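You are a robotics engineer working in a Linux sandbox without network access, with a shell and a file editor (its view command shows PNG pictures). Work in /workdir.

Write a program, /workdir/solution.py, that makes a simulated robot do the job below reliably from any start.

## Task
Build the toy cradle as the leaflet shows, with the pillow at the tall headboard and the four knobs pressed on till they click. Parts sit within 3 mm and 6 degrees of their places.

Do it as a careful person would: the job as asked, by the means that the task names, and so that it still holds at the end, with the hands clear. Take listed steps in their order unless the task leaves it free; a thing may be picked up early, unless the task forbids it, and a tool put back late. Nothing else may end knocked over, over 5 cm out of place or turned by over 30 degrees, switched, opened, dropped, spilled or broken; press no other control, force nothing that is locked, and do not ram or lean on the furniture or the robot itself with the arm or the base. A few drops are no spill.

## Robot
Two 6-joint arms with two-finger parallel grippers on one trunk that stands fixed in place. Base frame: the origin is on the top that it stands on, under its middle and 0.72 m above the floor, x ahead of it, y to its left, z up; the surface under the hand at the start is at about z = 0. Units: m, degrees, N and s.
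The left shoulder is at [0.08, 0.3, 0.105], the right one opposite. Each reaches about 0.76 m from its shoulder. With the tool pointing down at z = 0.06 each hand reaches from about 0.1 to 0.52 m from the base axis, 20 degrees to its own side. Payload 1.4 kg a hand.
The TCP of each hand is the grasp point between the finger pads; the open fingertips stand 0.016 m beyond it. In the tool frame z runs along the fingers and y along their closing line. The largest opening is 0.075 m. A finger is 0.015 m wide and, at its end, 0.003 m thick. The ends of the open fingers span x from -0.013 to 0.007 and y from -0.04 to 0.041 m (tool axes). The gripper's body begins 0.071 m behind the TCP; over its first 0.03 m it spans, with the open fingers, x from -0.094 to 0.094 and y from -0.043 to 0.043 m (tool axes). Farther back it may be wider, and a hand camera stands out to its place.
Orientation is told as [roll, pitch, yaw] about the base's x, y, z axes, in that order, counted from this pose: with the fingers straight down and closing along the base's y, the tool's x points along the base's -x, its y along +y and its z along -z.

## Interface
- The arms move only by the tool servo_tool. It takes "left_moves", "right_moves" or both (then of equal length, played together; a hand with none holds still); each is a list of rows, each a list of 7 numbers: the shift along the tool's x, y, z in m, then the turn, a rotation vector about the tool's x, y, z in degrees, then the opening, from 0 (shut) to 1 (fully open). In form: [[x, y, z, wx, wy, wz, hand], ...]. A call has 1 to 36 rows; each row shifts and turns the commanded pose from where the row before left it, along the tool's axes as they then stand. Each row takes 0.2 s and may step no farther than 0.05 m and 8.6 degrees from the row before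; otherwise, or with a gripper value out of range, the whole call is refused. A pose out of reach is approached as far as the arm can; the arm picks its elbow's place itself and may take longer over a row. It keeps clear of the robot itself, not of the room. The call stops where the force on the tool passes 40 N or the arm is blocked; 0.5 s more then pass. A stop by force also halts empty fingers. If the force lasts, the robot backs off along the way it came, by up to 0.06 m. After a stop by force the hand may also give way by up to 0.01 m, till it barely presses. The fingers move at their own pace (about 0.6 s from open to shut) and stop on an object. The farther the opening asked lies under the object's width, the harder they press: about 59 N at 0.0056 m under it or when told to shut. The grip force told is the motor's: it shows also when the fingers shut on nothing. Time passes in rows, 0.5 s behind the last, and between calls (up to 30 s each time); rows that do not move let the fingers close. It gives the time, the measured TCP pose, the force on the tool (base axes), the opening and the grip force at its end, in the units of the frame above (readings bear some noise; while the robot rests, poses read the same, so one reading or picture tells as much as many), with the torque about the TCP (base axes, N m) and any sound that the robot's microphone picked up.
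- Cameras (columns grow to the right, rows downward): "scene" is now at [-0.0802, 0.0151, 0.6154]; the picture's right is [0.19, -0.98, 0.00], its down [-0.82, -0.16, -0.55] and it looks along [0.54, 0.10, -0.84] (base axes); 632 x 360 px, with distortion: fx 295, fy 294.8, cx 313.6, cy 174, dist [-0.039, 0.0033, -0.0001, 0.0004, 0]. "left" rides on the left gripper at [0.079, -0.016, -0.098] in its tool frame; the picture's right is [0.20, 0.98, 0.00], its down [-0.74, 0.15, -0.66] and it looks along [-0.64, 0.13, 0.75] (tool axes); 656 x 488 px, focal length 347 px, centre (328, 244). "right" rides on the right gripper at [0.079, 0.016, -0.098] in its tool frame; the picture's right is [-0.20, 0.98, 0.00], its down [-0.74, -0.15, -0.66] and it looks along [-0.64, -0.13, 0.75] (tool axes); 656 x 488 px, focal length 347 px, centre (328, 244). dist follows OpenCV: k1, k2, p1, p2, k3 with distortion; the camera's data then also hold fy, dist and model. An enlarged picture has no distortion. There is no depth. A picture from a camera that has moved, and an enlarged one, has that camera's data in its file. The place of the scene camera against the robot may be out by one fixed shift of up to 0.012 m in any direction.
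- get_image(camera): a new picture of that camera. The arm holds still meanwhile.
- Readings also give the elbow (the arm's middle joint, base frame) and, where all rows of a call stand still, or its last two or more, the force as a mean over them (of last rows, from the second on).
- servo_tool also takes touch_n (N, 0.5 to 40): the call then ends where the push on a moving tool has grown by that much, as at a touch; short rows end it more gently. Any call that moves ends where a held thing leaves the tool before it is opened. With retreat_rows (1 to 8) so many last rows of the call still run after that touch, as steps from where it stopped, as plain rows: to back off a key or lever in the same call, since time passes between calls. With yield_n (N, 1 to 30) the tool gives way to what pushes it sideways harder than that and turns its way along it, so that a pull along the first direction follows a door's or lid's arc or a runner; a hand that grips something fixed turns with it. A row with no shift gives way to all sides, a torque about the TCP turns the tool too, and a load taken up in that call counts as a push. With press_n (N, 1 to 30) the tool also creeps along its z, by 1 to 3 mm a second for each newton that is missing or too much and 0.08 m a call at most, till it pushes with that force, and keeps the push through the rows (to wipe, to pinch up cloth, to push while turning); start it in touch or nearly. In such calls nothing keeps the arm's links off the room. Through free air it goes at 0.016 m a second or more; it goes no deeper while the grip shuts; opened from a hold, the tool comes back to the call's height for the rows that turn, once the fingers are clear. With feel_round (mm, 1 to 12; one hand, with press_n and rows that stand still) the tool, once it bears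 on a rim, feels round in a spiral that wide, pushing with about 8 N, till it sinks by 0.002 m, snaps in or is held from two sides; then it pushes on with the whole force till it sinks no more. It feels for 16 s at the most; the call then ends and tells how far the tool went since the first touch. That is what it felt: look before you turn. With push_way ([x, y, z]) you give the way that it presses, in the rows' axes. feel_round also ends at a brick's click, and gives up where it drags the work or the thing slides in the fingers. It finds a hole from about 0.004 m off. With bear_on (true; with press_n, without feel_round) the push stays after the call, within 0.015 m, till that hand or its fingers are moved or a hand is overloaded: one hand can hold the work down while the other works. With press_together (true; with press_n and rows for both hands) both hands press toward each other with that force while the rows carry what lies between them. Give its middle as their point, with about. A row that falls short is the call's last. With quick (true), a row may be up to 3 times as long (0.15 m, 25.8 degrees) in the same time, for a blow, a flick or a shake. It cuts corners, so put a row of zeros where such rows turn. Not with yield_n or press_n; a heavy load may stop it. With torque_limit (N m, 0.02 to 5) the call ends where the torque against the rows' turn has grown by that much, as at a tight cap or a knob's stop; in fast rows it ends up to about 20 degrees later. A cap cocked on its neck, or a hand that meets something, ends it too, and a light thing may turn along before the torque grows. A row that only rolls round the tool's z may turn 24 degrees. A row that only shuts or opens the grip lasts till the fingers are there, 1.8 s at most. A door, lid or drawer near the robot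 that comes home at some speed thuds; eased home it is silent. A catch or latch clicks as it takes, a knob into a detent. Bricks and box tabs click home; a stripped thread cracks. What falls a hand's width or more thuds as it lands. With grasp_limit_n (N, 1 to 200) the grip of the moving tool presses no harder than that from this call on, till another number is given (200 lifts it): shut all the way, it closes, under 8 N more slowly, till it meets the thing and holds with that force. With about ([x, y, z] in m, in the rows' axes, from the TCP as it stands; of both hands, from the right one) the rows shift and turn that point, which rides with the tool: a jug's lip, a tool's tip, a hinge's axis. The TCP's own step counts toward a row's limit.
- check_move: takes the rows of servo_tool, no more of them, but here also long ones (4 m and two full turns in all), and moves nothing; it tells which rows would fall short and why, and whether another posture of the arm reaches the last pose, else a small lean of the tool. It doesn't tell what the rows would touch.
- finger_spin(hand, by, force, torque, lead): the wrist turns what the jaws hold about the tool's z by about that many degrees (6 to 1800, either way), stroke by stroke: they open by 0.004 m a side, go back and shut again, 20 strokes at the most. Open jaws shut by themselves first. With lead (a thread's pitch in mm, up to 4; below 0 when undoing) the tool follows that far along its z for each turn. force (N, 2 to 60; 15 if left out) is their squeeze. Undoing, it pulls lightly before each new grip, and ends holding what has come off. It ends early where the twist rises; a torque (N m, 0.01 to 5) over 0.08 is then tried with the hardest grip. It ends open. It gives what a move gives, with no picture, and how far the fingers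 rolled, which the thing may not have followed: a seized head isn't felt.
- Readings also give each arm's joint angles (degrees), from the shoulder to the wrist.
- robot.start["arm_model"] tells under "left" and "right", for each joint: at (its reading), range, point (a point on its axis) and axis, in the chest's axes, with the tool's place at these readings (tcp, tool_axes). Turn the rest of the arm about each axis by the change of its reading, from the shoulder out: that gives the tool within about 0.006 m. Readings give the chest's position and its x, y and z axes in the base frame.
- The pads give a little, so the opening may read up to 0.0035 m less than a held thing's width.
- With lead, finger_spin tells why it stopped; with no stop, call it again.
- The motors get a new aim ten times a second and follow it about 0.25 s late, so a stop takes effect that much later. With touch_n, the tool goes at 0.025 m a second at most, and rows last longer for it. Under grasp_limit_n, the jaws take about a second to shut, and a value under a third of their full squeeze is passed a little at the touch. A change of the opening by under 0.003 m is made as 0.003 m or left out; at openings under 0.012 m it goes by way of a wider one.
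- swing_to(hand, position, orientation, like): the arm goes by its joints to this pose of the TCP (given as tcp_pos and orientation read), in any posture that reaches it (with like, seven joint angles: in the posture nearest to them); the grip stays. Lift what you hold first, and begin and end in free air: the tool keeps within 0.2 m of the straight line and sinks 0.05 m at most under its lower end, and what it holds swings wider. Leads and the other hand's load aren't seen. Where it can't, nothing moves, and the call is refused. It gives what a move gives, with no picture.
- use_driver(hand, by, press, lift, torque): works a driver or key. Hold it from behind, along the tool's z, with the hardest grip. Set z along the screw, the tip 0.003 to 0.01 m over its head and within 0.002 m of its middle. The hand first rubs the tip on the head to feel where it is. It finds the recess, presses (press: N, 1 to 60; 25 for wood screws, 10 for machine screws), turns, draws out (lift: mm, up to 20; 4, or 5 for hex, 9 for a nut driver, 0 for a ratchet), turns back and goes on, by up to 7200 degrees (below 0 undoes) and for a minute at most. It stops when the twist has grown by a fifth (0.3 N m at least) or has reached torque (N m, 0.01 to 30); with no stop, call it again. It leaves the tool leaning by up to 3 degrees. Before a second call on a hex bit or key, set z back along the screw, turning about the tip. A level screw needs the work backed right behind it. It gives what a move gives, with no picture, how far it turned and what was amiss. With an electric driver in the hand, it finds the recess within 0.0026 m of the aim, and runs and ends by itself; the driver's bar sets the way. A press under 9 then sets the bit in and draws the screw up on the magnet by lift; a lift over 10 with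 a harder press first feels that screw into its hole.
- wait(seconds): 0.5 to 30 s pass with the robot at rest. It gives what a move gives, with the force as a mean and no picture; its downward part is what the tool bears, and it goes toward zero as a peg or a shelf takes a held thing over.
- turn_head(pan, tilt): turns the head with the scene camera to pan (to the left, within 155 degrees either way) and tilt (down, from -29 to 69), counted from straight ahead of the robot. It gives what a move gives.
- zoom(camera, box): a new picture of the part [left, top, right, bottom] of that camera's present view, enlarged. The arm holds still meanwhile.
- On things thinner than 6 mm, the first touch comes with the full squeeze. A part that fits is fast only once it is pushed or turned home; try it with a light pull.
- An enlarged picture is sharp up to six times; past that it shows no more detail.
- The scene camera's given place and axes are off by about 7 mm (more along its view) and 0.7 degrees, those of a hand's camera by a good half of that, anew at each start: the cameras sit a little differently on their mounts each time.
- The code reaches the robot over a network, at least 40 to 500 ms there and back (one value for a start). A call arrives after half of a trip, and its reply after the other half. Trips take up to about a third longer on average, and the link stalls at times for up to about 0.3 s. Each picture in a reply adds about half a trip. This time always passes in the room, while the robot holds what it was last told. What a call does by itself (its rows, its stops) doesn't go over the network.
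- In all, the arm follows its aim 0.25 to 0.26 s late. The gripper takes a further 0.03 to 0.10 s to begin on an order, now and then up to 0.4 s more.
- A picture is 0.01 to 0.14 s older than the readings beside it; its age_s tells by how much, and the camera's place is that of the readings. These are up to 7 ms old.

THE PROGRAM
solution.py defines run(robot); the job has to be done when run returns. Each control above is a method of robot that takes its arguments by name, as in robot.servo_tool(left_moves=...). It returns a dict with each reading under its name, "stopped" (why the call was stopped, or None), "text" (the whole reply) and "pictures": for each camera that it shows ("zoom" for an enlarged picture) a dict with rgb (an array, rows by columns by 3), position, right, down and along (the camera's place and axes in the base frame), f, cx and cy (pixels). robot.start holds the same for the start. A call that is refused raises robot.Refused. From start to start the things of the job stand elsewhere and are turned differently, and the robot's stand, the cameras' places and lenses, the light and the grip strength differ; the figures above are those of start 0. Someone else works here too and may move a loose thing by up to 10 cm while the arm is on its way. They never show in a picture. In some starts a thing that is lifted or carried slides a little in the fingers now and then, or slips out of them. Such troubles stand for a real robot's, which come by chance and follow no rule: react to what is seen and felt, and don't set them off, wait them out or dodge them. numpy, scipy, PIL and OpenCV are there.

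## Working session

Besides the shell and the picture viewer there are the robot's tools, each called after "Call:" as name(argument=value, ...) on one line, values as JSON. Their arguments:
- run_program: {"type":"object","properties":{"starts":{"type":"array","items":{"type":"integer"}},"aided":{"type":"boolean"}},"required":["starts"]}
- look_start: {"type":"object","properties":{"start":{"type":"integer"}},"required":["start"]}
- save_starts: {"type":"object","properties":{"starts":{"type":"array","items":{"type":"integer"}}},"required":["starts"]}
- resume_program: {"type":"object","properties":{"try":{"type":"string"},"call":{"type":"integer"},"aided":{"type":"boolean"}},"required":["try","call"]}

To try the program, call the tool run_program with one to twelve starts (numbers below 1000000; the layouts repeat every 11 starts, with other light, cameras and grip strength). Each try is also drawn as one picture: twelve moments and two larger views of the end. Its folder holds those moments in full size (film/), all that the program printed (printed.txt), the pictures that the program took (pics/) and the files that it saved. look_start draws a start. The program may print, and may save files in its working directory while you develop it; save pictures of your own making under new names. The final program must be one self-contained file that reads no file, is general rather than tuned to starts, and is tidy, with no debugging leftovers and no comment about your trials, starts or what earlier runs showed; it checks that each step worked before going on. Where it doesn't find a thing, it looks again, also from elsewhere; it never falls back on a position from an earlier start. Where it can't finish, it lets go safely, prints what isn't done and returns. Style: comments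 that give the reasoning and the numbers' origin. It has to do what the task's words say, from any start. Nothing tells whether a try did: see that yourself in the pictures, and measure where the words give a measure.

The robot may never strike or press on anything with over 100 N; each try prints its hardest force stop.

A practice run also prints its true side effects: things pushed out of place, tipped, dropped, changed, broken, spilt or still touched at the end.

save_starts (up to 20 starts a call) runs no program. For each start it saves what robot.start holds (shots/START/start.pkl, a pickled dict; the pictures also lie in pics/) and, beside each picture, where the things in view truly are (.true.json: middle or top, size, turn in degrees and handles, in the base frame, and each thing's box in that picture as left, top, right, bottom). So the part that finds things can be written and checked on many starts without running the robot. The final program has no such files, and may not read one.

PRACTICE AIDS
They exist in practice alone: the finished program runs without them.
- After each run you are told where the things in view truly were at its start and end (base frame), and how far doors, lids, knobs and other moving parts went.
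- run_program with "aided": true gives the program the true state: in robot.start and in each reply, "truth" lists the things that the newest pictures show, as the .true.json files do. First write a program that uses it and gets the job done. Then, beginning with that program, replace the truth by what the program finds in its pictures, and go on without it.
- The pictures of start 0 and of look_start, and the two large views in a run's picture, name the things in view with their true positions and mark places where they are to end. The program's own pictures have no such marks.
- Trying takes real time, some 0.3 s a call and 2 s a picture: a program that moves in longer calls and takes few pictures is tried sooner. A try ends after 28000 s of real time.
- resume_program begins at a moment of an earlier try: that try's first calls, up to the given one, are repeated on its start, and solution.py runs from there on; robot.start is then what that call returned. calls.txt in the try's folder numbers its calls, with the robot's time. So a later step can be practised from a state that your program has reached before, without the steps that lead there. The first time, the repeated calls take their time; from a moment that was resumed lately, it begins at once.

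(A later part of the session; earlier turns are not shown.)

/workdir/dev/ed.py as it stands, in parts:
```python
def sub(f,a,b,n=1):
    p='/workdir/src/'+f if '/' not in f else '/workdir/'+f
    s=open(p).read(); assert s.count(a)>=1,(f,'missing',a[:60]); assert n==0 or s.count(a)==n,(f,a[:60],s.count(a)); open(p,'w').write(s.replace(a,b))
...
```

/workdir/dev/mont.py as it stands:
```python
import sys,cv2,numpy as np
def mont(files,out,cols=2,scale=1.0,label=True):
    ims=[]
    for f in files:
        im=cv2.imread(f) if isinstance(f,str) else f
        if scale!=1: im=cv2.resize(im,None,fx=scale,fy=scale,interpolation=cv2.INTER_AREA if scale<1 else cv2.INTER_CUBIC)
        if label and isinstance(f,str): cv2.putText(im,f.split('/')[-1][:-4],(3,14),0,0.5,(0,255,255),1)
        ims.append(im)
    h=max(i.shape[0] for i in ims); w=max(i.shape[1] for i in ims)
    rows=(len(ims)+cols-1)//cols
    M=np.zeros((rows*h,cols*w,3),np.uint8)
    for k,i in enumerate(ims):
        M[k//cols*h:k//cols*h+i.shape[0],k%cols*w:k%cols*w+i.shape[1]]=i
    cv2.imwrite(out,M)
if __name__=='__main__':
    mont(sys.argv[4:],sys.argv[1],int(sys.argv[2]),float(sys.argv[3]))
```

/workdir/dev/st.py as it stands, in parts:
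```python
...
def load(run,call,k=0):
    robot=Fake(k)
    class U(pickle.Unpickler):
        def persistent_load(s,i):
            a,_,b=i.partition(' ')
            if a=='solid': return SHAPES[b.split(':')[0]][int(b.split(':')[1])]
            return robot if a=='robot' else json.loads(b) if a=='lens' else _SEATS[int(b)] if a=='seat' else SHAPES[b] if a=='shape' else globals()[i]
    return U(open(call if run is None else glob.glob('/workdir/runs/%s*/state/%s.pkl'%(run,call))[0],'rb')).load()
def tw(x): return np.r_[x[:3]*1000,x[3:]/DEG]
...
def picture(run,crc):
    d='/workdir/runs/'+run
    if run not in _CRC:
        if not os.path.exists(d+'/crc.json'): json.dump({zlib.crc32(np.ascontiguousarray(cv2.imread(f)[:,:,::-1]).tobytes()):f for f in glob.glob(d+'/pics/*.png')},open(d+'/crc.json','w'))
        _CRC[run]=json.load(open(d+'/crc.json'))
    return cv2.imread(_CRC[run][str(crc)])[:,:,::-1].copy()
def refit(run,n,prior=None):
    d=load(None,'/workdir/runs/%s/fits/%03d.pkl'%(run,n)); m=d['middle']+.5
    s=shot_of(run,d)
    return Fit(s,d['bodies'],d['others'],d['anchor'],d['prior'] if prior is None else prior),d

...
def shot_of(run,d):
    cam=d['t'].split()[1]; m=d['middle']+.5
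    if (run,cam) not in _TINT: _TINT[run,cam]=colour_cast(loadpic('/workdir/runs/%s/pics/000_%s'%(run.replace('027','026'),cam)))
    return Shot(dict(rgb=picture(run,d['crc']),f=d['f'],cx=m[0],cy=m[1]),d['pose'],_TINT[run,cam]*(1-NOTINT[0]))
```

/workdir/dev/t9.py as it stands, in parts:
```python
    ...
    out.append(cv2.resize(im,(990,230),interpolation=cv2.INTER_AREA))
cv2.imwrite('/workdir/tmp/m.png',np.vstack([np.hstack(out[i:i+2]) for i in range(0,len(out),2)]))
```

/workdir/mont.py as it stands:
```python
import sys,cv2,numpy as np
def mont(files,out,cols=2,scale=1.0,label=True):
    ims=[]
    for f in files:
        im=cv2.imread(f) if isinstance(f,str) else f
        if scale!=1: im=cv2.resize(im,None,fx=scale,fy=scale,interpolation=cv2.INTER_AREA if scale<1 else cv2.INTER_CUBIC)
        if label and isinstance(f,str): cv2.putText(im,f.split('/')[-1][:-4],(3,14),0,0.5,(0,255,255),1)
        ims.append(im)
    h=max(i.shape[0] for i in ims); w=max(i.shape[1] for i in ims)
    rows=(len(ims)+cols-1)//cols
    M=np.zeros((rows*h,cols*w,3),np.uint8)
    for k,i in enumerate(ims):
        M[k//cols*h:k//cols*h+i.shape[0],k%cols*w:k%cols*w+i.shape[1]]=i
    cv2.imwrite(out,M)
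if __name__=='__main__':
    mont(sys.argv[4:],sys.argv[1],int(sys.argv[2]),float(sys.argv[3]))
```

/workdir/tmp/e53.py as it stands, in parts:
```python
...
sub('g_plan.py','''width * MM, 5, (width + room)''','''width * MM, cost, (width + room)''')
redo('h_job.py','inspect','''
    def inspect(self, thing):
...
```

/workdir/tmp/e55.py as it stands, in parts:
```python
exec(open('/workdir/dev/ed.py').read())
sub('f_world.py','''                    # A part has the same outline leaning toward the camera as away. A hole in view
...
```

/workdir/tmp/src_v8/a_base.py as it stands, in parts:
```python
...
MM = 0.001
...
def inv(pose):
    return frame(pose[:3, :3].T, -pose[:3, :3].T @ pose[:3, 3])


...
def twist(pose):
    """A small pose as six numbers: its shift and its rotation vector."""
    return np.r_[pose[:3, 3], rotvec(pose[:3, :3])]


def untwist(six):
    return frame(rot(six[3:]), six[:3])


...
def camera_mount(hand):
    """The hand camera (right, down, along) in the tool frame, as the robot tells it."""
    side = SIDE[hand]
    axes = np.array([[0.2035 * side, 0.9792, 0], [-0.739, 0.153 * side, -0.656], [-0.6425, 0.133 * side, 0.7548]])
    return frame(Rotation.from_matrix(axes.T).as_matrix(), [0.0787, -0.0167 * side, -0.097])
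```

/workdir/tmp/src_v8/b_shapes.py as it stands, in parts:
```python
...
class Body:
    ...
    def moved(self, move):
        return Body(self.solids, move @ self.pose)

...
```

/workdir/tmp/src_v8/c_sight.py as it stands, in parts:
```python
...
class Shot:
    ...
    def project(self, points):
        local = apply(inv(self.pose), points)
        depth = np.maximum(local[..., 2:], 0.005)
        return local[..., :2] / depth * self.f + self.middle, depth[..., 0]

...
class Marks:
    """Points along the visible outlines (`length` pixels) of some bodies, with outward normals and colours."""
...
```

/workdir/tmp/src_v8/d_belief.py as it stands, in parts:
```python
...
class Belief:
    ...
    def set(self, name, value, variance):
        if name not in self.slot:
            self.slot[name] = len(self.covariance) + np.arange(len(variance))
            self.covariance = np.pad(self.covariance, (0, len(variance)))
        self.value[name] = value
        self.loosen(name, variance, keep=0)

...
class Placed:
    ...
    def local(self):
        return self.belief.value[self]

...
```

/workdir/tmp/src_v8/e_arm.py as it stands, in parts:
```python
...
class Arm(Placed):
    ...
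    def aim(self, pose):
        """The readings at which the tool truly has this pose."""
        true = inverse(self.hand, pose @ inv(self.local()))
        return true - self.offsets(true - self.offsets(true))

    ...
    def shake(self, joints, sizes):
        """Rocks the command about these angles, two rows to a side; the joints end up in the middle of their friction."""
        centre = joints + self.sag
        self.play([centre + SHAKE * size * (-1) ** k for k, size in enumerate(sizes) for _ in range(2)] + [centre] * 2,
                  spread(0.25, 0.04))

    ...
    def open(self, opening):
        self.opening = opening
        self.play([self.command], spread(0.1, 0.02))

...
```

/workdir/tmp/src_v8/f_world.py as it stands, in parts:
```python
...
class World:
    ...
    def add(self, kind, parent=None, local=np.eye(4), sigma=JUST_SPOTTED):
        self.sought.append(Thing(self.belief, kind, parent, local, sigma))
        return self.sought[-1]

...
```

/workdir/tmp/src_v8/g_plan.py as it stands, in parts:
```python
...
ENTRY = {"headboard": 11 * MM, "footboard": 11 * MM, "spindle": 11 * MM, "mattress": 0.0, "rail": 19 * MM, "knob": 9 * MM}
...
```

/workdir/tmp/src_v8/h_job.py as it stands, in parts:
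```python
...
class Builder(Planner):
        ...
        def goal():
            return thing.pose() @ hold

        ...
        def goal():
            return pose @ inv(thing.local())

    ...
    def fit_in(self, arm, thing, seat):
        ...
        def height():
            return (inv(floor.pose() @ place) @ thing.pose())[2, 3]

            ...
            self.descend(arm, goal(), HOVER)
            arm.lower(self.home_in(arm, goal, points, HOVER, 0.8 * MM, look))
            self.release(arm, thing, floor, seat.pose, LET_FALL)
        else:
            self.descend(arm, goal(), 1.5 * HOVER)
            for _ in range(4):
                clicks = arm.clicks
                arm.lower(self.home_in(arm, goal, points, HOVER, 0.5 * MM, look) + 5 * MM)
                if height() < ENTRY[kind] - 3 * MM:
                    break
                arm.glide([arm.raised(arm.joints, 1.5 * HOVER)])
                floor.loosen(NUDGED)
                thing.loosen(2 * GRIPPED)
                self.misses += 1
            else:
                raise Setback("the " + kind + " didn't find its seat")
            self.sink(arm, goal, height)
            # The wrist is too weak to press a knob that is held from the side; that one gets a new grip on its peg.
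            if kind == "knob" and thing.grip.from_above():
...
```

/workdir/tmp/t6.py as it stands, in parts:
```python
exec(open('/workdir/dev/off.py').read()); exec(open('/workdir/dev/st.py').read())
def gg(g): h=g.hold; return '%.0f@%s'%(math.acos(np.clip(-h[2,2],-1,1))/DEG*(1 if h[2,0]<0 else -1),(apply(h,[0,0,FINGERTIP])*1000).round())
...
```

```bash
cd /workdir && awk '$1>=14 && $1<=260' runs/045_start34/log.txt | grep -v "settle err\|guess" | cut -c1-150 | awk '!/sees/ || ($1<62)' | head -110
```

```text
  14       #11 scene sees rail n=258 sup 1.00 fill 1.00 sur 0.9 [ 1.48  1.07  0.15 -0.    0.03 -3.52]
  14 seek rail True (413.9 -122.0 0.0 yaw 98.5 lean 0.0)
  15       #12 scene sees knob n=46 sup 0.98 fill 1.00 sur 0.5 [-2.67  3.65 -0.01 -0.   -0.   -0.18]
  15 seek knob True (340.7 -329.9 -0.0 yaw -0.2 lean 0.0)
  16       #13 scene sees knob n=48 sup 1.00 fill 1.00 sur 0.5 [-3.09  2.48 -0.02  0.   -0.    0.98]
  16 seek knob True (268.5 -471.8 -0.0 yaw 1.0 lean 0.0)
  17       #14 scene sees knob n=47 sup 0.98 fill 1.00 sur 0.2 [-1.51  1.17 -0.03  0.   -0.    0.33]
  17 seek knob True (314.7 -520.9 -0.0 yaw 0.3 lean 0.0)
  18       #15 scene sees knob n=45 sup 1.00 fill 1.00 sur 0.3 [-0.17  2.3  -0.01  0.   -0.    1.03]
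  18 seek knob True (396.8 -405.9 -0.0 yaw 1.0 lean 0.0)
  18 PICK headboard left cost 0.6 tilt 30 at [ 0.  0. 63.] (200.6 88.8 16.0 yaw 58.8 lean 0.0)
  20       #16 scene sees holder n=260 sup 0.93 fill 0.98 sur 0.7 [ 0.08 -0.09 -0.24 -0.01 -0.02  0.  ]
  21       #17 left sees holder n=163 sup 0.98 fill 0.95 sur 3.3 [13.63 -8.43 -5.74  1.08 -2.43 -2.25]
  22       #18 left sees holder n=161 sup 0.99 fill 0.97 sur 3.0 [13.6  -8.46 -5.7   1.1  -2.42 -2.21]
  26       #19 left sees holder n=252 sup 0.94 fill 0.98 sur 2.1 [-2.22 -1.73  0.37  0.25  0.   -0.1 ]
  30       #20 left sees holder n=256 sup 0.94 fill 0.97 sur 1.6 [-1.31 -0.93 -0.03  0.09  0.08  0.05]
  32       #21 left sees holder n=258 sup 0.90 fill 0.97 sur 0.7 [ 0.1   0.17 -0.08  0.02 -0.02 -0.04]
  32   home_in left 6.9 miss [0.08 0.6  0.07 0.61] n 2
  34   lower 6.9 went 6.1 F [-0.9  0.2 -0.7]
  35     shut w 6.1
  35   grasp w 6.1 off [0.18 0.   0.42 0.   0.13 0.  ]
  38       #22 left sees headboard n=143 sup 0.97 fill 0.96 sur 1.3 [-0.05 -1.01  0.69 -0.36  0.05  0.08]
  39       #23 scene sees headboard n=149 sup 0.96 fill 0.99 sur 1.5 [-1.21 -1.72 -1.2   0.14  0.12  0.08]
  39 FIT headboard [84.  0. 36.]
  41       #24 scene sees floor n=174 sup 1.00 fill 0.99 sur 1.6 [-4.8   1.97  0.15  0.02 -0.02 -0.51]
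  42       #25 left sees floor n=101 sup 1.00 fill 1.00 sur 3.1 [ 8.16  0.23  9.07  0.52 -0.31  0.29]
  43       #26 left sees floor n=102 sup 1.00 fill 1.00 sur 1.8 [ 8.63 -0.55  9.94  0.59 -0.57  0.14]
  43       #27 left sees headboard n=155 sup 0.92 fill 0.96 sur 0.4 [-0.    0.07  0.02  0.   -0.01 -0.04]
  44       #28 scene sees floor n=167 sup 1.00 fill 1.00 sur 0.5 [ 0.06  0.03  0.08  0.01 -0.01  0.01]
  44       #29 scene sees headboard n=141 sup 0.94 fill 0.99 sur 2.7 [-0.44  1.68 -0.78 -0.57 -0.22  0.14]
  48       #30 left sees floor n=119 sup 1.00 fill 1.00 sur 1.0 [ 0.84  0.2   0.66 -0.06 -0.07 -0.2 ]
  48       #31 left sees headboard n=157 sup 0.95 fill 0.96 sur 0.5 [-0.   -0.05  0.04 -0.04 -0.   -0.01]
  49       #32 scene sees floor n=109 sup 1.00 fill 1.00 sur 0.3 [-0.01  0.01  0.03  0.   -0.01 -0.01]
  49       #33 scene sees headboard n=108 sup 0.98 fill 1.00 sur 1.2 [-0.04  0.38  0.02 -0.07 -0.06  0.01]
  51       #34 left sees floor n=119 sup 0.99 fill 1.00 sur 1.2 [-0.18 -0.12  0.4  -0.    0.08 -0.01]
  51       #35 left sees headboard n=157 sup 0.94 fill 0.96 sur 0.3 [-0.   -0.02 -0.   -0.02 -0.01 -0.01]
  52       #36 scene sees floor n=105 sup 1.00 fill 1.00 sur 0.4 [-0.01 -0.    0.04  0.   -0.01 -0.  ]
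  52       #37 scene sees headboard n=112 sup 0.96 fill 1.00 sur 1.1 [ 0.12  0.2  -0.01  0.01 -0.01 -0.03]
  54       #38 left sees floor n=124 sup 1.00 fill 1.00 sur 1.3 [-0.26 -0.46 -0.11 -0.03 -0.    0.03]
  54       #39 left sees headboard n=157 sup 0.94 fill 0.96 sur 0.3 [-0.01 -0.05 -0.01 -0.   -0.   -0.  ]
  55       #40 scene sees floor n=112 sup 0.99 fill 1.00 sur 0.3 [ 0.01  0.    0.04  0.   -0.01  0.  ]
  55       #41 scene sees headboard n=109 sup 0.94 fill 0.99 sur 1.1 [-0.1   0.11 -0.1   0.   -0.06  0.02]
  57       #42 left sees floor n=123 sup 1.00 fill 1.00 sur 0.6 [ 0.01 -0.13  0.   -0.03  0.03 -0.02]
  57       #43 left sees headboard n=158 sup 0.95 fill 0.96 sur 0.2 [-0.   -0.03 -0.01 -0.01  0.   -0.  ]
  58       #44 scene sees floor n=111 sup 1.00 fill 1.00 sur 0.4 [ 0.    0.01  0.03  0.   -0.01  0.  ]
  58       #45 scene sees headboard n=109 sup 0.96 fill 0.99 sur 0.7 [ 0.03  0.11 -0.01 -0.01 -0.02  0.01]
  60       #46 left sees floor n=123 sup 1.00 fill 1.00 sur 1.0 [-0.21 -0.28  0.04 -0.02  0.04  0.01]
  60       #47 left sees headboard n=156 sup 0.94 fill 0.96 sur 0.2 [-0.   -0.03 -0.01 -0.   -0.   -0.  ]
  61       #48 scene sees floor n=110 sup 1.00 fill 1.00 sur 0.4 [ 0.01  0.02  0.03  0.   -0.    0.  ]
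  61       #49 scene sees headboard n=108 sup 0.96 fill 0.99 sur 0.8 [-0.01  0.13 -0.04  0.   -0.02 -0.  ]
  61   home_in left 8.6 miss [-0.25 -0.71 -0.3  -0.71] n 5 hold [-0.41 -0.06 -0.59 -0.09 -0.55 -0.06]
  65   lower 13.6 went 9.7 F [-1.5  2.9  1.9]
  75   home_in left 5.5 miss [ 0.1   0.37 -0.03  0.37] n 3 hold [-0.38 -0.09 -0.65 -0.11 -0.57 -0.05]
  79   lower 10.5 went 8.1 F [-0.1  1.8  0.2]
  83   home_in left 6.5 miss [-0.37 -0.3  -0.31 -0.3 ] n 1 hold [-0.33 -0.12 -0.75 -0.08 -0.59 -0.03]
  87   lower 11.5 went 8.5 F [-1.2  0.6 -0.5]
  91   home_in left 6.3 miss [0.1  0.4  0.11 0.4 ] n 1 hold [-0.37 -0.08 -0.7  -0.09 -0.68 -0.05]
  95   lower 11.3 went 7.3 F [-1.3  4.5  0.5]
  96 !! fit_in Setback the headboard didn't find its seat 
 101 FIT headboard [84.  0. 36.]
 123   home_in left 5.9 miss [0.83 0.26 0.77 0.26] n 5 hold [-0.32 -0.12 -0.74 -0.13 -0.63 -0.04]
 127   lower 10.9 went 6.2 F [-1.4  2.8  1.7]
 131   home_in left 8.5 miss [-0.12  0.32 -0.23  0.32] n 1 hold [-0.34 -0.1  -0.68 -0.11 -0.68 -0.04]
 135   lower 13.5 went 9.0 F [-0.3  1.4  1.8]
 148   home_in left 4.5 miss [-0.24  0.41 -0.22  0.41] n 4 hold [-0.34 -0.11 -0.68 -0.12 -0.66 -0.04]
 152   lower 9.5 went 5.3 F [-0.5  2.3  0.3]
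 165   home_in left 4.8 miss [-0.49 -0.51 -0.46 -0.51] n 4 hold [-0.38 -0.08 -0.59 -0.1  -0.66 -0.05]
 169   lower 9.8 went 7.7 F [-1.4  2.6 -2. ]
 170 !! fit_in Setback the headboard didn't find its seat 
 177 stopover 13.669986192683476
 177 SETDOWN headboard (262.0 -60.0 11.0 yaw 180.0 lean 0.0)
 184   home_in left 11.8 miss [ 0.92 -0.28  0.78 -0.28] n 1 hold [-0.64 -0.04 -0.4  -0.12 -0.8   0.01]
 188   lower 12.8 went 13.6 F [-0.9  1.3 -0.2]
 193 PICK headboard right cost 0.4 tilt 10 at [ 0.  0. 63.] (264.2 -58.1 11.0 yaw 0.3 lean 0.0)
 208   home_in left 6.8 miss [ 0.12 -0.12  0.12 -0.09] n 2
 210   lower 6.8 went 6.6 F [-0.3 -1.2 -0.6]
 211     shut w 6.1
 211   grasp w 6.1 off [-0.29  0.    0.16  0.    0.09 -0.  ]
 214 FIT headboard [84.  0. 36.]
 228   home_in left 7.5 miss [-0.07 -0.12  0.09 -0.12] n 2 hold [ 0.19  0.02  0.38 -0.11 -0.01  0.12]
 231   lower 12.5 went 12.8 F [ 0.  -1.1 -1.2]
 233   sink h 0.3 off [-0.1   0.69 -0.24 -0.05 -0.17 -0.08] F [-0.4 -0.1 -0.3]
 239   misfit 0.18 headboard [  -0.2    -0.26    0.43   -0.46    0.3  -179.99]
 239   misfit 0.18 headboard [  -0.2    -0.26    0.43   -0.46    0.3  -179.99]
 239 SITS headboard floor (276.0 -184.3 0.0 yaw -179.8 lean 0.0) TRUE [0.273, -0.191, 0.018] yaw 0.0 tilt 0 | TRUE [0.189, -0.19, 0.074] yaw 180.0 til
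 239 PICK footboard right cost 1.2 tilt 10 at [ 0.  0. 33.] (180.1 42.1 16.0 yaw 58.0 lean 0.0)
 251   home_in left 7.5 miss [ 0.51 -0.63  0.54 -0.65] n 1
 254   lower 7.5 went 7.8 F [ 0.5 -0.7  0.4]
 255     shut w 6.1
 255   grasp w 6.1 off [-1.07  0.   -0.24  0.   -0.09  0.  ]
 258 FIT footboard [-84.   0.  36.]
```

```bash
cd /workdir && cat > tmp/both.py <<'E'
import sys
exec(open('/workdir/dev/off.py').read()); exec(open('/workdir/dev/st.py').read())
# both.py RUN scale x0,y0,x1,y1|auto  n+m n+m ... : overlays several fits of the same picture
run=sys.argv[1]; ims=[]; S=640
for grp in sys.argv[2:]:
    ds=[load(None,'/workdir/runs/%s/fits/%03d.pkl'%(run,int(n))) for n in grp.split('+')]; s=shot_of(run,ds[0]); pts=[]
    for d in ds:
        s.pose=d['pose']; P=d['anchor']@untwist(d['twist']); bodies=[b.moved(P@inv(d['anchor'])) for b in d['bodies']]
        m=Marks(s,bodies,d['others'],spacing=2); pts.append(s.project(m.points)[0])
    px=pts[-1]; c=(px.min(0)+px.max(0))/2; r=np.ptp(px,axis=0).max()*0.65
    k=S/(2*r); M=np.array([[k,0,S/2-k*c[0]],[0,k,S/2-k*c[1]]])
    im=cv2.warpAffine(picture(run,ds[0]['crc'])[:,:,::-1].copy(),M,(S,S),flags=cv2.INTER_CUBIC)
    for p,col in zip(pts,[(0,255,0),(0,255,255),(255,0,255)]):
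        for u in p: cv2.circle(im,tuple((M@np.r_[u,1]).round().astype(int)),1,col,-1)
    cv2.putText(im,grp,(3,15),0,0.5,(0,255,255),1); ims.append(im)
while len(ims)%2: ims.append(ims[0]*0)
cv2.imwrite('/workdir/tmp/m.png',np.vstack([np.hstack(ims[i:i+2]) for i in range(0,len(ims),2)]))
E
python3 tmp/both.py 045_start34 46+47 48+49; awk '$1>=101 && $1<=124' runs/045_start34/log.txt | grep "sees" | cut -c1-150 | head -14
```

```text
 101       #71 scene sees headboard n=195 sup 0.96 fill 0.95 sur 0.9 [-0.66  0.99  0.18  0.01 -0.13  0.08]
 103       #72 scene sees floor n=211 sup 1.00 fill 1.00 sur 0.5 [ 0.01  0.02  0.01  0.01 -0.02  0.08]
 104       #73 left sees floor n=35 sup 1.00 fill 1.00 sur 1.6 [-0.56 -1.69 -0.08 -0.15  0.04  0.14]
 105       #74 left sees floor n=35 sup 1.00 fill 1.00 sur 1.6 [-0.59 -1.65 -0.04 -0.15  0.04  0.15]
 105       #75 left sees headboard n=154 sup 0.90 fill 0.96 sur 0.5 [ 0.02 -0.19 -0.09 -0.02  0.02 -0.03]
 106       #76 scene sees floor n=205 sup 1.00 fill 1.00 sur 0.4 [ 0.02  0.02  0.01  0.01 -0.02 -0.  ]
 106       #77 scene sees headboard n=131 sup 0.98 fill 0.96 sur 0.6 [-0.22  0.25  0.08 -0.   -0.05 -0.03]
 110       #78 left sees floor n=172 sup 1.00 fill 1.00 sur 1.4 [ 0.98  0.33  1.04 -0.2  -0.   -0.14]
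 110       #79 left sees headboard n=156 sup 0.94 fill 0.96 sur 0.5 [ 0.02 -0.15 -0.06 -0.01  0.02 -0.  ]
 111       #80 scene sees floor n=116 sup 1.00 fill 1.00 sur 0.6 [-0.03 -0.04  0.02  0.   -0.01 -0.01]
 111       #81 scene sees headboard n=111 sup 0.96 fill 1.00 sur 0.7 [-0.06  0.04 -0.12 -0.01 -0.07  0.04]
 113       #82 left sees floor n=129 sup 1.00 fill 1.00 sur 0.7 [ 0.08  0.19  0.05  0.01  0.03 -0.03]
 113       #83 left sees headboard n=158 sup 0.93 fill 0.96 sur 0.4 [ 0.   -0.07 -0.03 -0.    0.02 -0.  ]
 114       #84 scene sees floor n=117 sup 1.00 fill 1.00 sur 0.4 [-0.02 -0.01  0.02  0.   -0.01 -0.  ]
```

View /workdir/tmp/m.png

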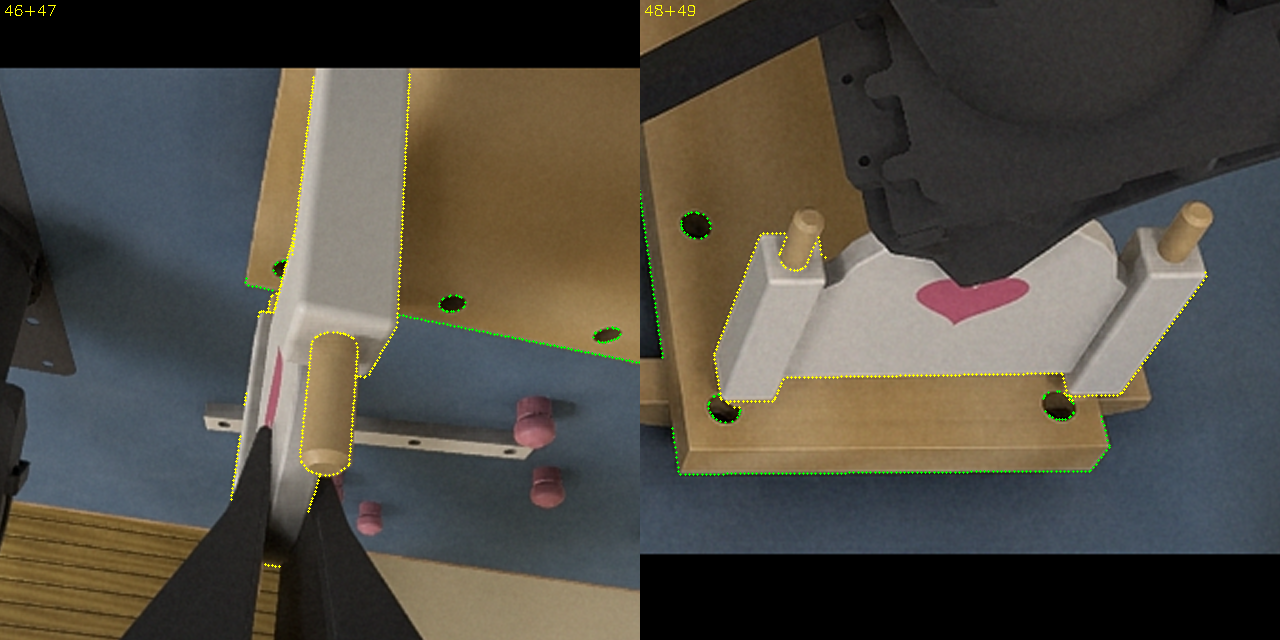

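```bash
cd /workdir && sed -n '58,68p;76,80p;84,88p' runs/045_start34/calls.txt | cut -c1-110; cat > solution.py <<'E'
def run(robot):
    r = robot.get_image(camera="scene")
    for t in r["truth"]:
        if t["name"] in ("headboard", "cradle floor"): print({k: v for k, v in t.items() if k not in ("box", "handles")})
E
```

```text
58 137.4 s zoom
59 144.2 s servo_tool
60 144.3 s get_image
61 144.6 s zoom
62 146.0 s servo_tool
63 147.2 s servo_tool
64 148.4 s servo_tool
65 149.6 s servo_tool
66 150.9 s servo_tool
67 157.5 s servo_tool
68 157.6 s get_image
76 173.6 s servo_tool
77 174.8 s servo_tool
78 176.0 s servo_tool
79 177.2 s servo_tool
80 178.3 s servo_tool
84 186.7 s servo_tool
85 188.1 s servo_tool
86 189.3 s servo_tool
87 190.6 s servo_tool
88 191.6 s servo_tool
```

Call:
resume_program(try="045_start34", call=65, aided=true)

```text
start 34: the program ran to its end; ended at 150 s after 1 calls; force stops 0; side effects: cradle head is still touched; picture: runs/046_start34/film.png
truly, at the start (base frame, m): cradle floor middle [0.273, -0.191, 0.018], turned 0.0 degrees; headboard middle [0.206, 0.078, 0.054], turned -122.0 degrees; footboard middle [0.179, 0.036, 0.053], turned -122.0 degrees; spindle middle [0.127, 0.01, 0.048], turned -122.0 degrees; spindle middle [0.177, -0.023, 0.048], turned -122.0 degrees; spindle middle [0.102, -0.029, 0.048], turned -122.0 degrees; spindle middle [0.152, -0.061, 0.048], turned -122.0 degrees; cradle mattress middle [0.59, -0.474, 0.013], turned -7.0 degrees; cradle rail middle [0.415, -0.138, 0.005], turned 97.0 degrees; cradle rail middle [0.262, -0.396, 0.005], turned 9.0 degrees; cradle knob middle [0.337, -0.343, 0.012], turned -24.0 degrees; cradle knob middle [0.391, -0.42, 0.012], turned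 62.0 degrees; steel weight middle [0.388, 0.28, 0.025], turned -90.0 degrees; steel weight middle [0.388, 0.32, 0.025], turned -90.0 degrees; voice drum middle [0.388, 0.235, 0.025], turned -90.0 degrees; parts holder middle [0.388, 0.255, 0.006], turned -90.0 degrees
truly, at the end (base frame, m): cradle floor middle [0.273, -0.191, 0.018], turned 0.0 degrees; headboard middle [0.189, -0.191, 0.083], turned 180.0 degrees; footboard middle [0.179, 0.036, 0.053], turned -123.0 degrees; spindle middle [0.127, 0.01, 0.048], turned -123.0 degrees; spindle middle [0.177, -0.023, 0.048], turned -123.0 degrees; spindle middle [0.102, -0.029, 0.048], turned -123.0 degrees; spindle middle [0.152, -0.061, 0.048], turned -123.0 degrees; cradle mattress middle [0.59, -0.474, 0.013], turned -7.0 degrees; cradle rail middle [0.262, -0.396, 0.005], turned 9.0 degrees; cradle knob middle [0.391, -0.42, 0.012], turned 62.0 degrees; cradle knob middle [0.306, -0.533, 0.012], turned 37.0 degrees; cradle knob middle [0.262, -0.483, 0.012], turned -95.0 degrees; peg holder middle [0.168, 0.018, 0.008], turned -123.0 degrees; leaflet middle [0.577, -0.128, 0.133], turned -88.0 degrees; soother middle [0.388, 0.19, 0.015], turned -90.0 degrees
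{'name': 'cradle floor', 'centre': [0.273, -0.191, 0.018], 'size': [0.192, 0.156, 0.036], 'yaw': 0.0, 'tilt': 0, 'foot_top_z': [0.0, 0.036]}
{'name': 'headboard', 'centre': [0.189, -0.191, 0.083], 'size': [0.014, 0.104, 0.097], 'yaw': 180.0, 'tilt': 0, 'foot_top_z': [0.035, 0.132]}
```

```bash
cd /workdir && cat > tmp/e56.py <<'E'
exec(open('/workdir/dev/ed.py').read())
sub('h_job.py','''                if height() < ENTRY[kind] - 3 * MM:
                    break
''','''                if height() > ENTRY[kind] - 3 * MM:
                    # A peg may stick on its chamfer, as friction keeps the joints from giving way. Rocking frees them.
                    arm.shake(arm.aim(goal(ENTRY[kind] - 5 * MM)), [0.9] * 6)
                if height() < ENTRY[kind] - 3 * MM:
                    break
''')
E
python3 tmp/e56.py; ls runs/045_start34/state | sort -n | head -5; python3 - <<'E'
import json; json.dump({"until":1},open('/workdir/dev/inject.json','w'))
E
echo "045_start34 99" > dev/resume.txt; python3 build.py dev dev/inject.py
```

```text
18.pkl
99.pkl
173.pkl
193.pkl
239.pkl
2272 lines
```

Call:
resume_program(try="045_start34", call=99, aided=true)

```text
start 34: the program ran to its end; ended at 288 s after 37 calls; force stops 0; side effects: none; picture: runs/047_start34/film.png
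truly, at the start (base frame, m): cradle floor middle [0.273, -0.191, 0.018], turned 0.0 degrees; headboard middle [0.206, 0.078, 0.054], turned -122.0 degrees; footboard middle [0.179, 0.036, 0.053], turned -122.0 degrees; spindle middle [0.127, 0.01, 0.048], turned -122.0 degrees; spindle middle [0.177, -0.023, 0.048], turned -122.0 degrees; spindle middle [0.102, -0.029, 0.048], turned -122.0 degrees; spindle middle [0.152, -0.061, 0.048], turned -122.0 degrees; cradle mattress middle [0.59, -0.474, 0.013], turned -7.0 degrees; cradle rail middle [0.415, -0.138, 0.005], turned 97.0 degrees; cradle rail middle [0.262, -0.396, 0.005], turned 9.0 degrees; cradle knob middle [0.337, -0.343, 0.012], turned -24.0 degrees; cradle knob middle [0.391, -0.42, 0.012], turned 62.0 degrees; steel weight middle [0.388, 0.28, 0.025], turned -90.0 degrees; steel weight middle [0.388, 0.32, 0.025], turned -90.0 degrees; voice drum middle [0.388, 0.235, 0.025], turned -90.0 degrees; parts holder middle [0.388, 0.255, 0.006], turned -90.0 degrees
truly, at the end (base frame, m): cradle floor middle [0.273, -0.191, 0.018], turned 0.0 degrees; headboard middle [0.189, -0.191, 0.074], turned 180.0 degrees; footboard middle [0.179, 0.036, 0.053], turned -123.0 degrees; spindle middle [0.127, 0.01, 0.048], turned -123.0 degrees; spindle middle [0.177, -0.023, 0.048], turned -123.0 degrees; spindle middle [0.102, -0.029, 0.048], turned -123.0 degrees; spindle middle [0.152, -0.061, 0.048], turned -123.0 degrees; cradle mattress middle [0.59, -0.474, 0.013], turned -7.0 degrees; cradle rail middle [0.415, -0.138, 0.005], turned 97.0 degrees; cradle rail middle [0.262, -0.396, 0.005], turned 9.0 degrees; cradle knob middle [0.337, -0.343, 0.012], turned -24.0 degrees; cradle knob middle [0.391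, -0.42, 0.012], turned 62.0 degrees; cradle knob middle [0.306, -0.533, 0.012], turned 37.0 degrees; cradle knob middle [0.262, -0.483, 0.012], turned -95.0 degrees; peg holder middle [0.168, 0.018, 0.008], turned -123.0 degrees; leaflet middle [0.577, -0.128, 0.133], turned -88.0 degrees
reached step 1
CRASH _Done()
```

```bash
cd /workdir && rm dev/resume.txt; grep -v "sees\|settle err" runs/047_start34/log.txt | cut -c1-150 | head -12; echo; awk '$1>=17 && $1<=72' runs/045_start32/log.txt | grep -v "settle err\|guess" | cut -c1-130 | head -70
```

```text
 101 FIT headboard [84.  0. 36.]
 123   home_in left 6.2 miss [ 0.    0.07 -0.05  0.07] n 5 hold [  26.9    -0.02   55.57 -110.81 -110.67   29.29]
 127   lower 11.2 went 9.2 F [-0.9  0.7  1.1]
 130   sink h 0.4 off [-0.34 -0.79 -0.21 -0.04 -0.17  0.16] F [ 0.5 -1.1  2.9]
 136   misfit 0.14 headboard [  -0.22    0.29    0.2    -0.4     0.23 -179.83]
 136   misfit 0.14 headboard [  -0.22    0.29    0.2    -0.4     0.23 -179.83]
 136 SITS headboard floor (278.4 -183.4 0.0 yaw -179.7 lean 0.0) TRUE [0.273, -0.191, 0.018] yaw 0.0 tilt 0 | TRUE [0.189, -0.191, 0.074] yaw 180.0 ti
 136 !! advance _Done  Traceback (most recent call last):
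  File "solution.py", line 2171, in g
    try: r=f(*a,**k)
           ~^^^^^^^^
  File "solution.py", line 2111, in _adv

  17       #14 scene sees knob n=41 sup 0.98 fill 1.00 sur 0.4 [-1.94  1.09 -0.03  0.   -0.    1.25]
  17 seek knob True (305.4 -326.0 -0.0 yaw 1.3 lean 0.0)
  18       #15 scene sees knob n=37 sup 0.95 fill 1.00 sur 0.2 [-0.83  1.65 -0.03  0.    0.    0.47]
  18 seek knob True (462.2 -277.5 -0.0 yaw 0.5 lean 0.0)
  18 PICK headboard left cost 0.1 tilt 20 at [ 0.  0. 63.] (240.9 424.4 16.0 yaw 111.5 lean 0.0)
  20       #16 scene sees holder n=369 sup 0.93 fill 0.88 sur 1.0 [ 0.07 -0.19 -0.22  0.02 -0.02  0.02]
  21       #17 left sees holder n=299 sup 0.95 fill 0.94 sur 4.6 [29.6  -3.54  3.32 -4.21 -3.81  0.61]
  22       #18 left sees holder n=299 sup 0.96 fill 0.94 sur 4.1 [29.61 -3.57  3.32 -4.21 -3.81  0.61]
  22       #19 left sees holder n=299 sup 0.96 fill 0.94 sur 3.8 +3 [29.6  -3.57  3.33 -4.21 -3.8   0.62]
  22       #20 left sees holder n=312 sup 0.97 fill 0.94 sur 2.6 +15 [29.58 -3.59  3.29 -4.26 -3.78  0.64]
  22 !! seize Setback the headboard has moved 
  25 PICK headboard left cost 0.6 tilt 10 at [ 0.  0. 63.] (219.0 421.3 16.0 yaw 115.3 lean 0.0)
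  27       #21 scene sees holder n=352 sup 0.90 fill 0.88 sur 3.3 [ -5.77 -15.47  -0.08   0.01  -0.02  -3.73]
  28       #22 left sees holder n=323 sup 0.98 fill 0.98 sur 3.5 [ 4.11 -2.16 -2.51 -0.19 -0.37  0.42]
  29       #23 left sees holder n=323 sup 0.98 fill 0.97 sur 1.1 [ 4.07 -2.18 -2.52 -0.2  -0.37  0.44]
  29 !! seize Setback the headboard has moved 
  31 PICK headboard left cost 1.4 tilt 10 at [ 0.  0. 63.] (231.1 425.0 16.0 yaw 112.3 lean 0.0)
  33       #24 scene sees holder n=349 sup 0.92 fill 0.88 sur 0.8 [-0.05  0.03 -0.06  0.01 -0.02  0.02]
  34       #25 left sees holder n=327 sup 0.96 fill 0.97 sur 1.6 [-0.83  1.66  0.48  0.15  0.08 -0.  ]
  35       #26 left sees holder n=318 sup 0.97 fill 0.97 sur 1.7 [-0.84  1.76  0.43  0.16  0.07 -0.04]
  39       #27 left sees holder n=300 sup 0.97 fill 0.95 sur 2.2 [-0.29  3.2   0.03  0.02  0.03 -0.3 ]
  43       #28 left sees holder n=330 sup 0.93 fill 0.95 sur 1.8 [ 0.21  1.27  1.06 -0.07  0.11  0.09]
  45       #29 left sees holder n=329 sup 0.95 fill 0.95 sur 1.1 [-0.28  0.07  0.22 -0.03 -0.   -0.04]
  47       #30 left sees holder n=331 sup 0.95 fill 0.95 sur 2.0 [ 0.56  0.33  0.04 -0.03  0.01  0.04]
  47   home_in left 7.4 miss [-0.08 -0.03 -0.07 -0.03] n 3
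  48   lower 7.4 went 7.7 F [-1.5 -0.5 -0.7]
  49     shut w 6.2
  49   grasp w 6.2 off [-0.28  0.   -0.44  0.   -0.08  0.  ]
  52       #31 left sees headboard n=151 sup 0.94 fill 0.93 sur 0.9 [ 0.03  0.13 -0.45 -0.15 -0.05 -0.2 ]
  53       #32 scene sees headboard n=201 sup 0.95 fill 0.90 sur 0.9 [ 0.6   1.34  0.    0.08 -0.02 -0.06]
  53 FIT headboard [84.  0. 36.]
  55       #33 scene sees floor n=219 sup 1.00 fill 1.00 sur 2.0 [ 6.62  2.92  0.06  0.01 -0.02  0.98]
  56       #34 left sees floor n=87 sup 0.36 fill 0.99 sur 4.6 [15.19  6.42 -2.9   0.31 -1.01 -0.03]
  57       #35 left sees floor n=93 sup 0.39 fill 1.00 sur 3.1 [18.59 13.57  2.36  2.41 -1.43 -1.44]
  57       #36 left sees floor n=90 sup 0.38 fill 1.00 sur 2.6 +3 [16.81 14.97 -0.25  2.21 -1.37 -1.3 ]
  57       #37 left sees floor n=139 sup 1.00 fill 1.00 sur 2.9 +15 [19.69 37.71  3.91  0.85 -1.11 -0.21]
  57       #38 left sees headboard n=149 sup 0.91 fill 0.93 sur 0.6 [-0.02 -0.1  -0.2  -0.02 -0.   -0.03]
  58       #39 scene sees floor n=239 sup 0.37 fill 0.88 sur 4.2 [-11.11 -14.21  -0.05  -0.01  -0.01   0.45]
  58       see -> 0.0 floor
  58       #40 scene sees headboard n=28 sup 0.50 fill 0.85 sur 5.6 [ 6.07 25.2   2.62  0.46 -0.44  2.92]
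  58       see -> 0.0 headboard
  58 !! fit_in Setback the cradle has moved 
  62       #41 left sees headboard n=144 sup 0.92 fill 0.93 sur 0.6 [-0.   -0.09 -0.18 -0.01 -0.   -0.03]
  63       #42 scene sees headboard n=57 sup 0.26 fill 0.40 sur 1.8 [-5.5   8.06  1.66 -0.03  0.15 -0.79]
  63       see -> 0.0 headboard
  63 FIT headboard [84.  0. 36.]
  65       #43 scene sees floor n=167 sup 0.41 fill 0.80 sur 4.3 [-11.13 -13.83  -0.02  -0.    -0.     0.27]
  65       #44 scene sees floor n=167 sup 0.41 fill 0.80 sur 3.2 +3 [-11.14 -13.85  -0.01  -0.    -0.     0.26]
  65       #45 scene sees floor n=161 sup 0.99 fill 1.00 sur 1.9 +15 [-11.04 -28.85   0.06   0.01  -0.01   0.23]
  66       #46 left sees floor n=112 sup 0.32 fill 1.00 sur 2.9 [ 9.82  3.77 -2.12  0.12 -0.54  0.27]
  67       #47 left sees floor n=118 sup 1.00 fill 1.00 sur 3.7 [11.95 24.77  0.88  1.05 -0.91 -0.36]
  67       #48 left sees headboard n=147 sup 0.90 fill 0.94 sur 0.5 [-0.03 -0.06 -0.07 -0.01  0.01 -0.01]
  68       #49 scene sees floor n=177 sup 0.99 fill 1.00 sur 1.6 [ 0.35 -0.08  0.04  0.01 -0.01 -0.01]
  68       #50 scene sees headboard n=33 sup 1.00 fill 0.98 sur 4.4 [ 2.93  4.75  3.99 -1.11  1.26 -0.53]
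  68 !! fit_in Setback the cradle has moved 
  71       #51 left sees headboard n=148 sup 0.87 fill 0.93 sur 0.6 [-0.03 -0.05 -0.07 -0.02 -0.   -0.  ]
  72       #52 scene sees headboard n=104 sup 0.90 fill 0.95 sur 1.6 [ 0.09  0.55 -0.1   0.28 -0.03 -0.07]
  72 FIT headboard [84.  0. 36.]
```

```bash
cd /workdir && cat > tmp/t7.py <<'E'
exec(open('/workdir/dev/off.py').read()); exec(open('/workdir/dev/st.py').read())
V=[]; seen=set(); SC=[]
for d in sorted(glob.glob('/workdir/runs/0[34]*_start*'))[::-1]:
    k=d.split('start')[1]; S=glob.glob(d+'/state/*.pkl')
    if k in seen or len(S)<10: continue
    f=max(S,key=lambda f:int(os.path.basename(f)[:-4]))
    try: w=load(None,f)
    except Exception as e: continue
    seen.add(k); SC.append(tw(twist(inv(w.told)@w.scene.local())))
    for a in w.arms:
        sl=w.belief.slot[a.hand]; v=w.belief.value[a.hand]; s=np.sqrt(np.diag(w.belief.covariance)[sl])
        V.append(v)
        if k=='32': print(k,a.hand,v,s,tw(twist(inv(camera_mount(a.hand))@a.camera.local())))
V=np.array(V); print(len(V),'mean',V.mean(0),'\nsd',V.std(0),'\nmax',np.abs(V).max(0)); print('left',V[::2].mean(0),'right',V[1::2].mean(0)); SC=np.array(SC); print('scene',SC.mean(0),SC.std(0),np.abs(SC).max(0))
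E
python3 tmp/t7.py
```

```text
32 left [-1.65  0.2   1.02  3.75 -2.08 -0.58  0.53 -3.46 -2.54] [0.16 0.19 0.27 0.21 0.15 0.22 0.76 2.91 4.71] [-0.81  4.28  2.48  0.23  0.21 -0.04]
32 right [ 0.9   0.45  1.06  2.63  2.17  1.68  0.61 -0.4  -0.49] [0.22 0.5  0.83 0.57 0.34 0.38 3.16 3.11 5.41] [-0.78  4.88  9.51  0.03  0.26  0.25]
38 mean [-0.11  0.03  0.38  0.36 -0.24  0.72  1.81 -0.4   0.89] 
sd [1.1  0.63 0.7  1.94 0.89 2.56 1.36 1.3  1.71] 
max [2.25 1.92 2.6  4.19 2.17 7.2  5.37 3.46 5.67]
left [-0.45 -0.12  0.61  0.72 -0.49  0.36  2.17 -0.33  0.56] right [ 0.22  0.18  0.15 -0.    0.02  1.09  1.44 -0.46  1.21]
scene [ 2.66  2.62  9.12 -0.08 -0.18 -0.32] [8.14 7.56 7.77 0.31 0.54 0.74] [17.18 18.41 24.68  0.55  0.95  1.75]
```

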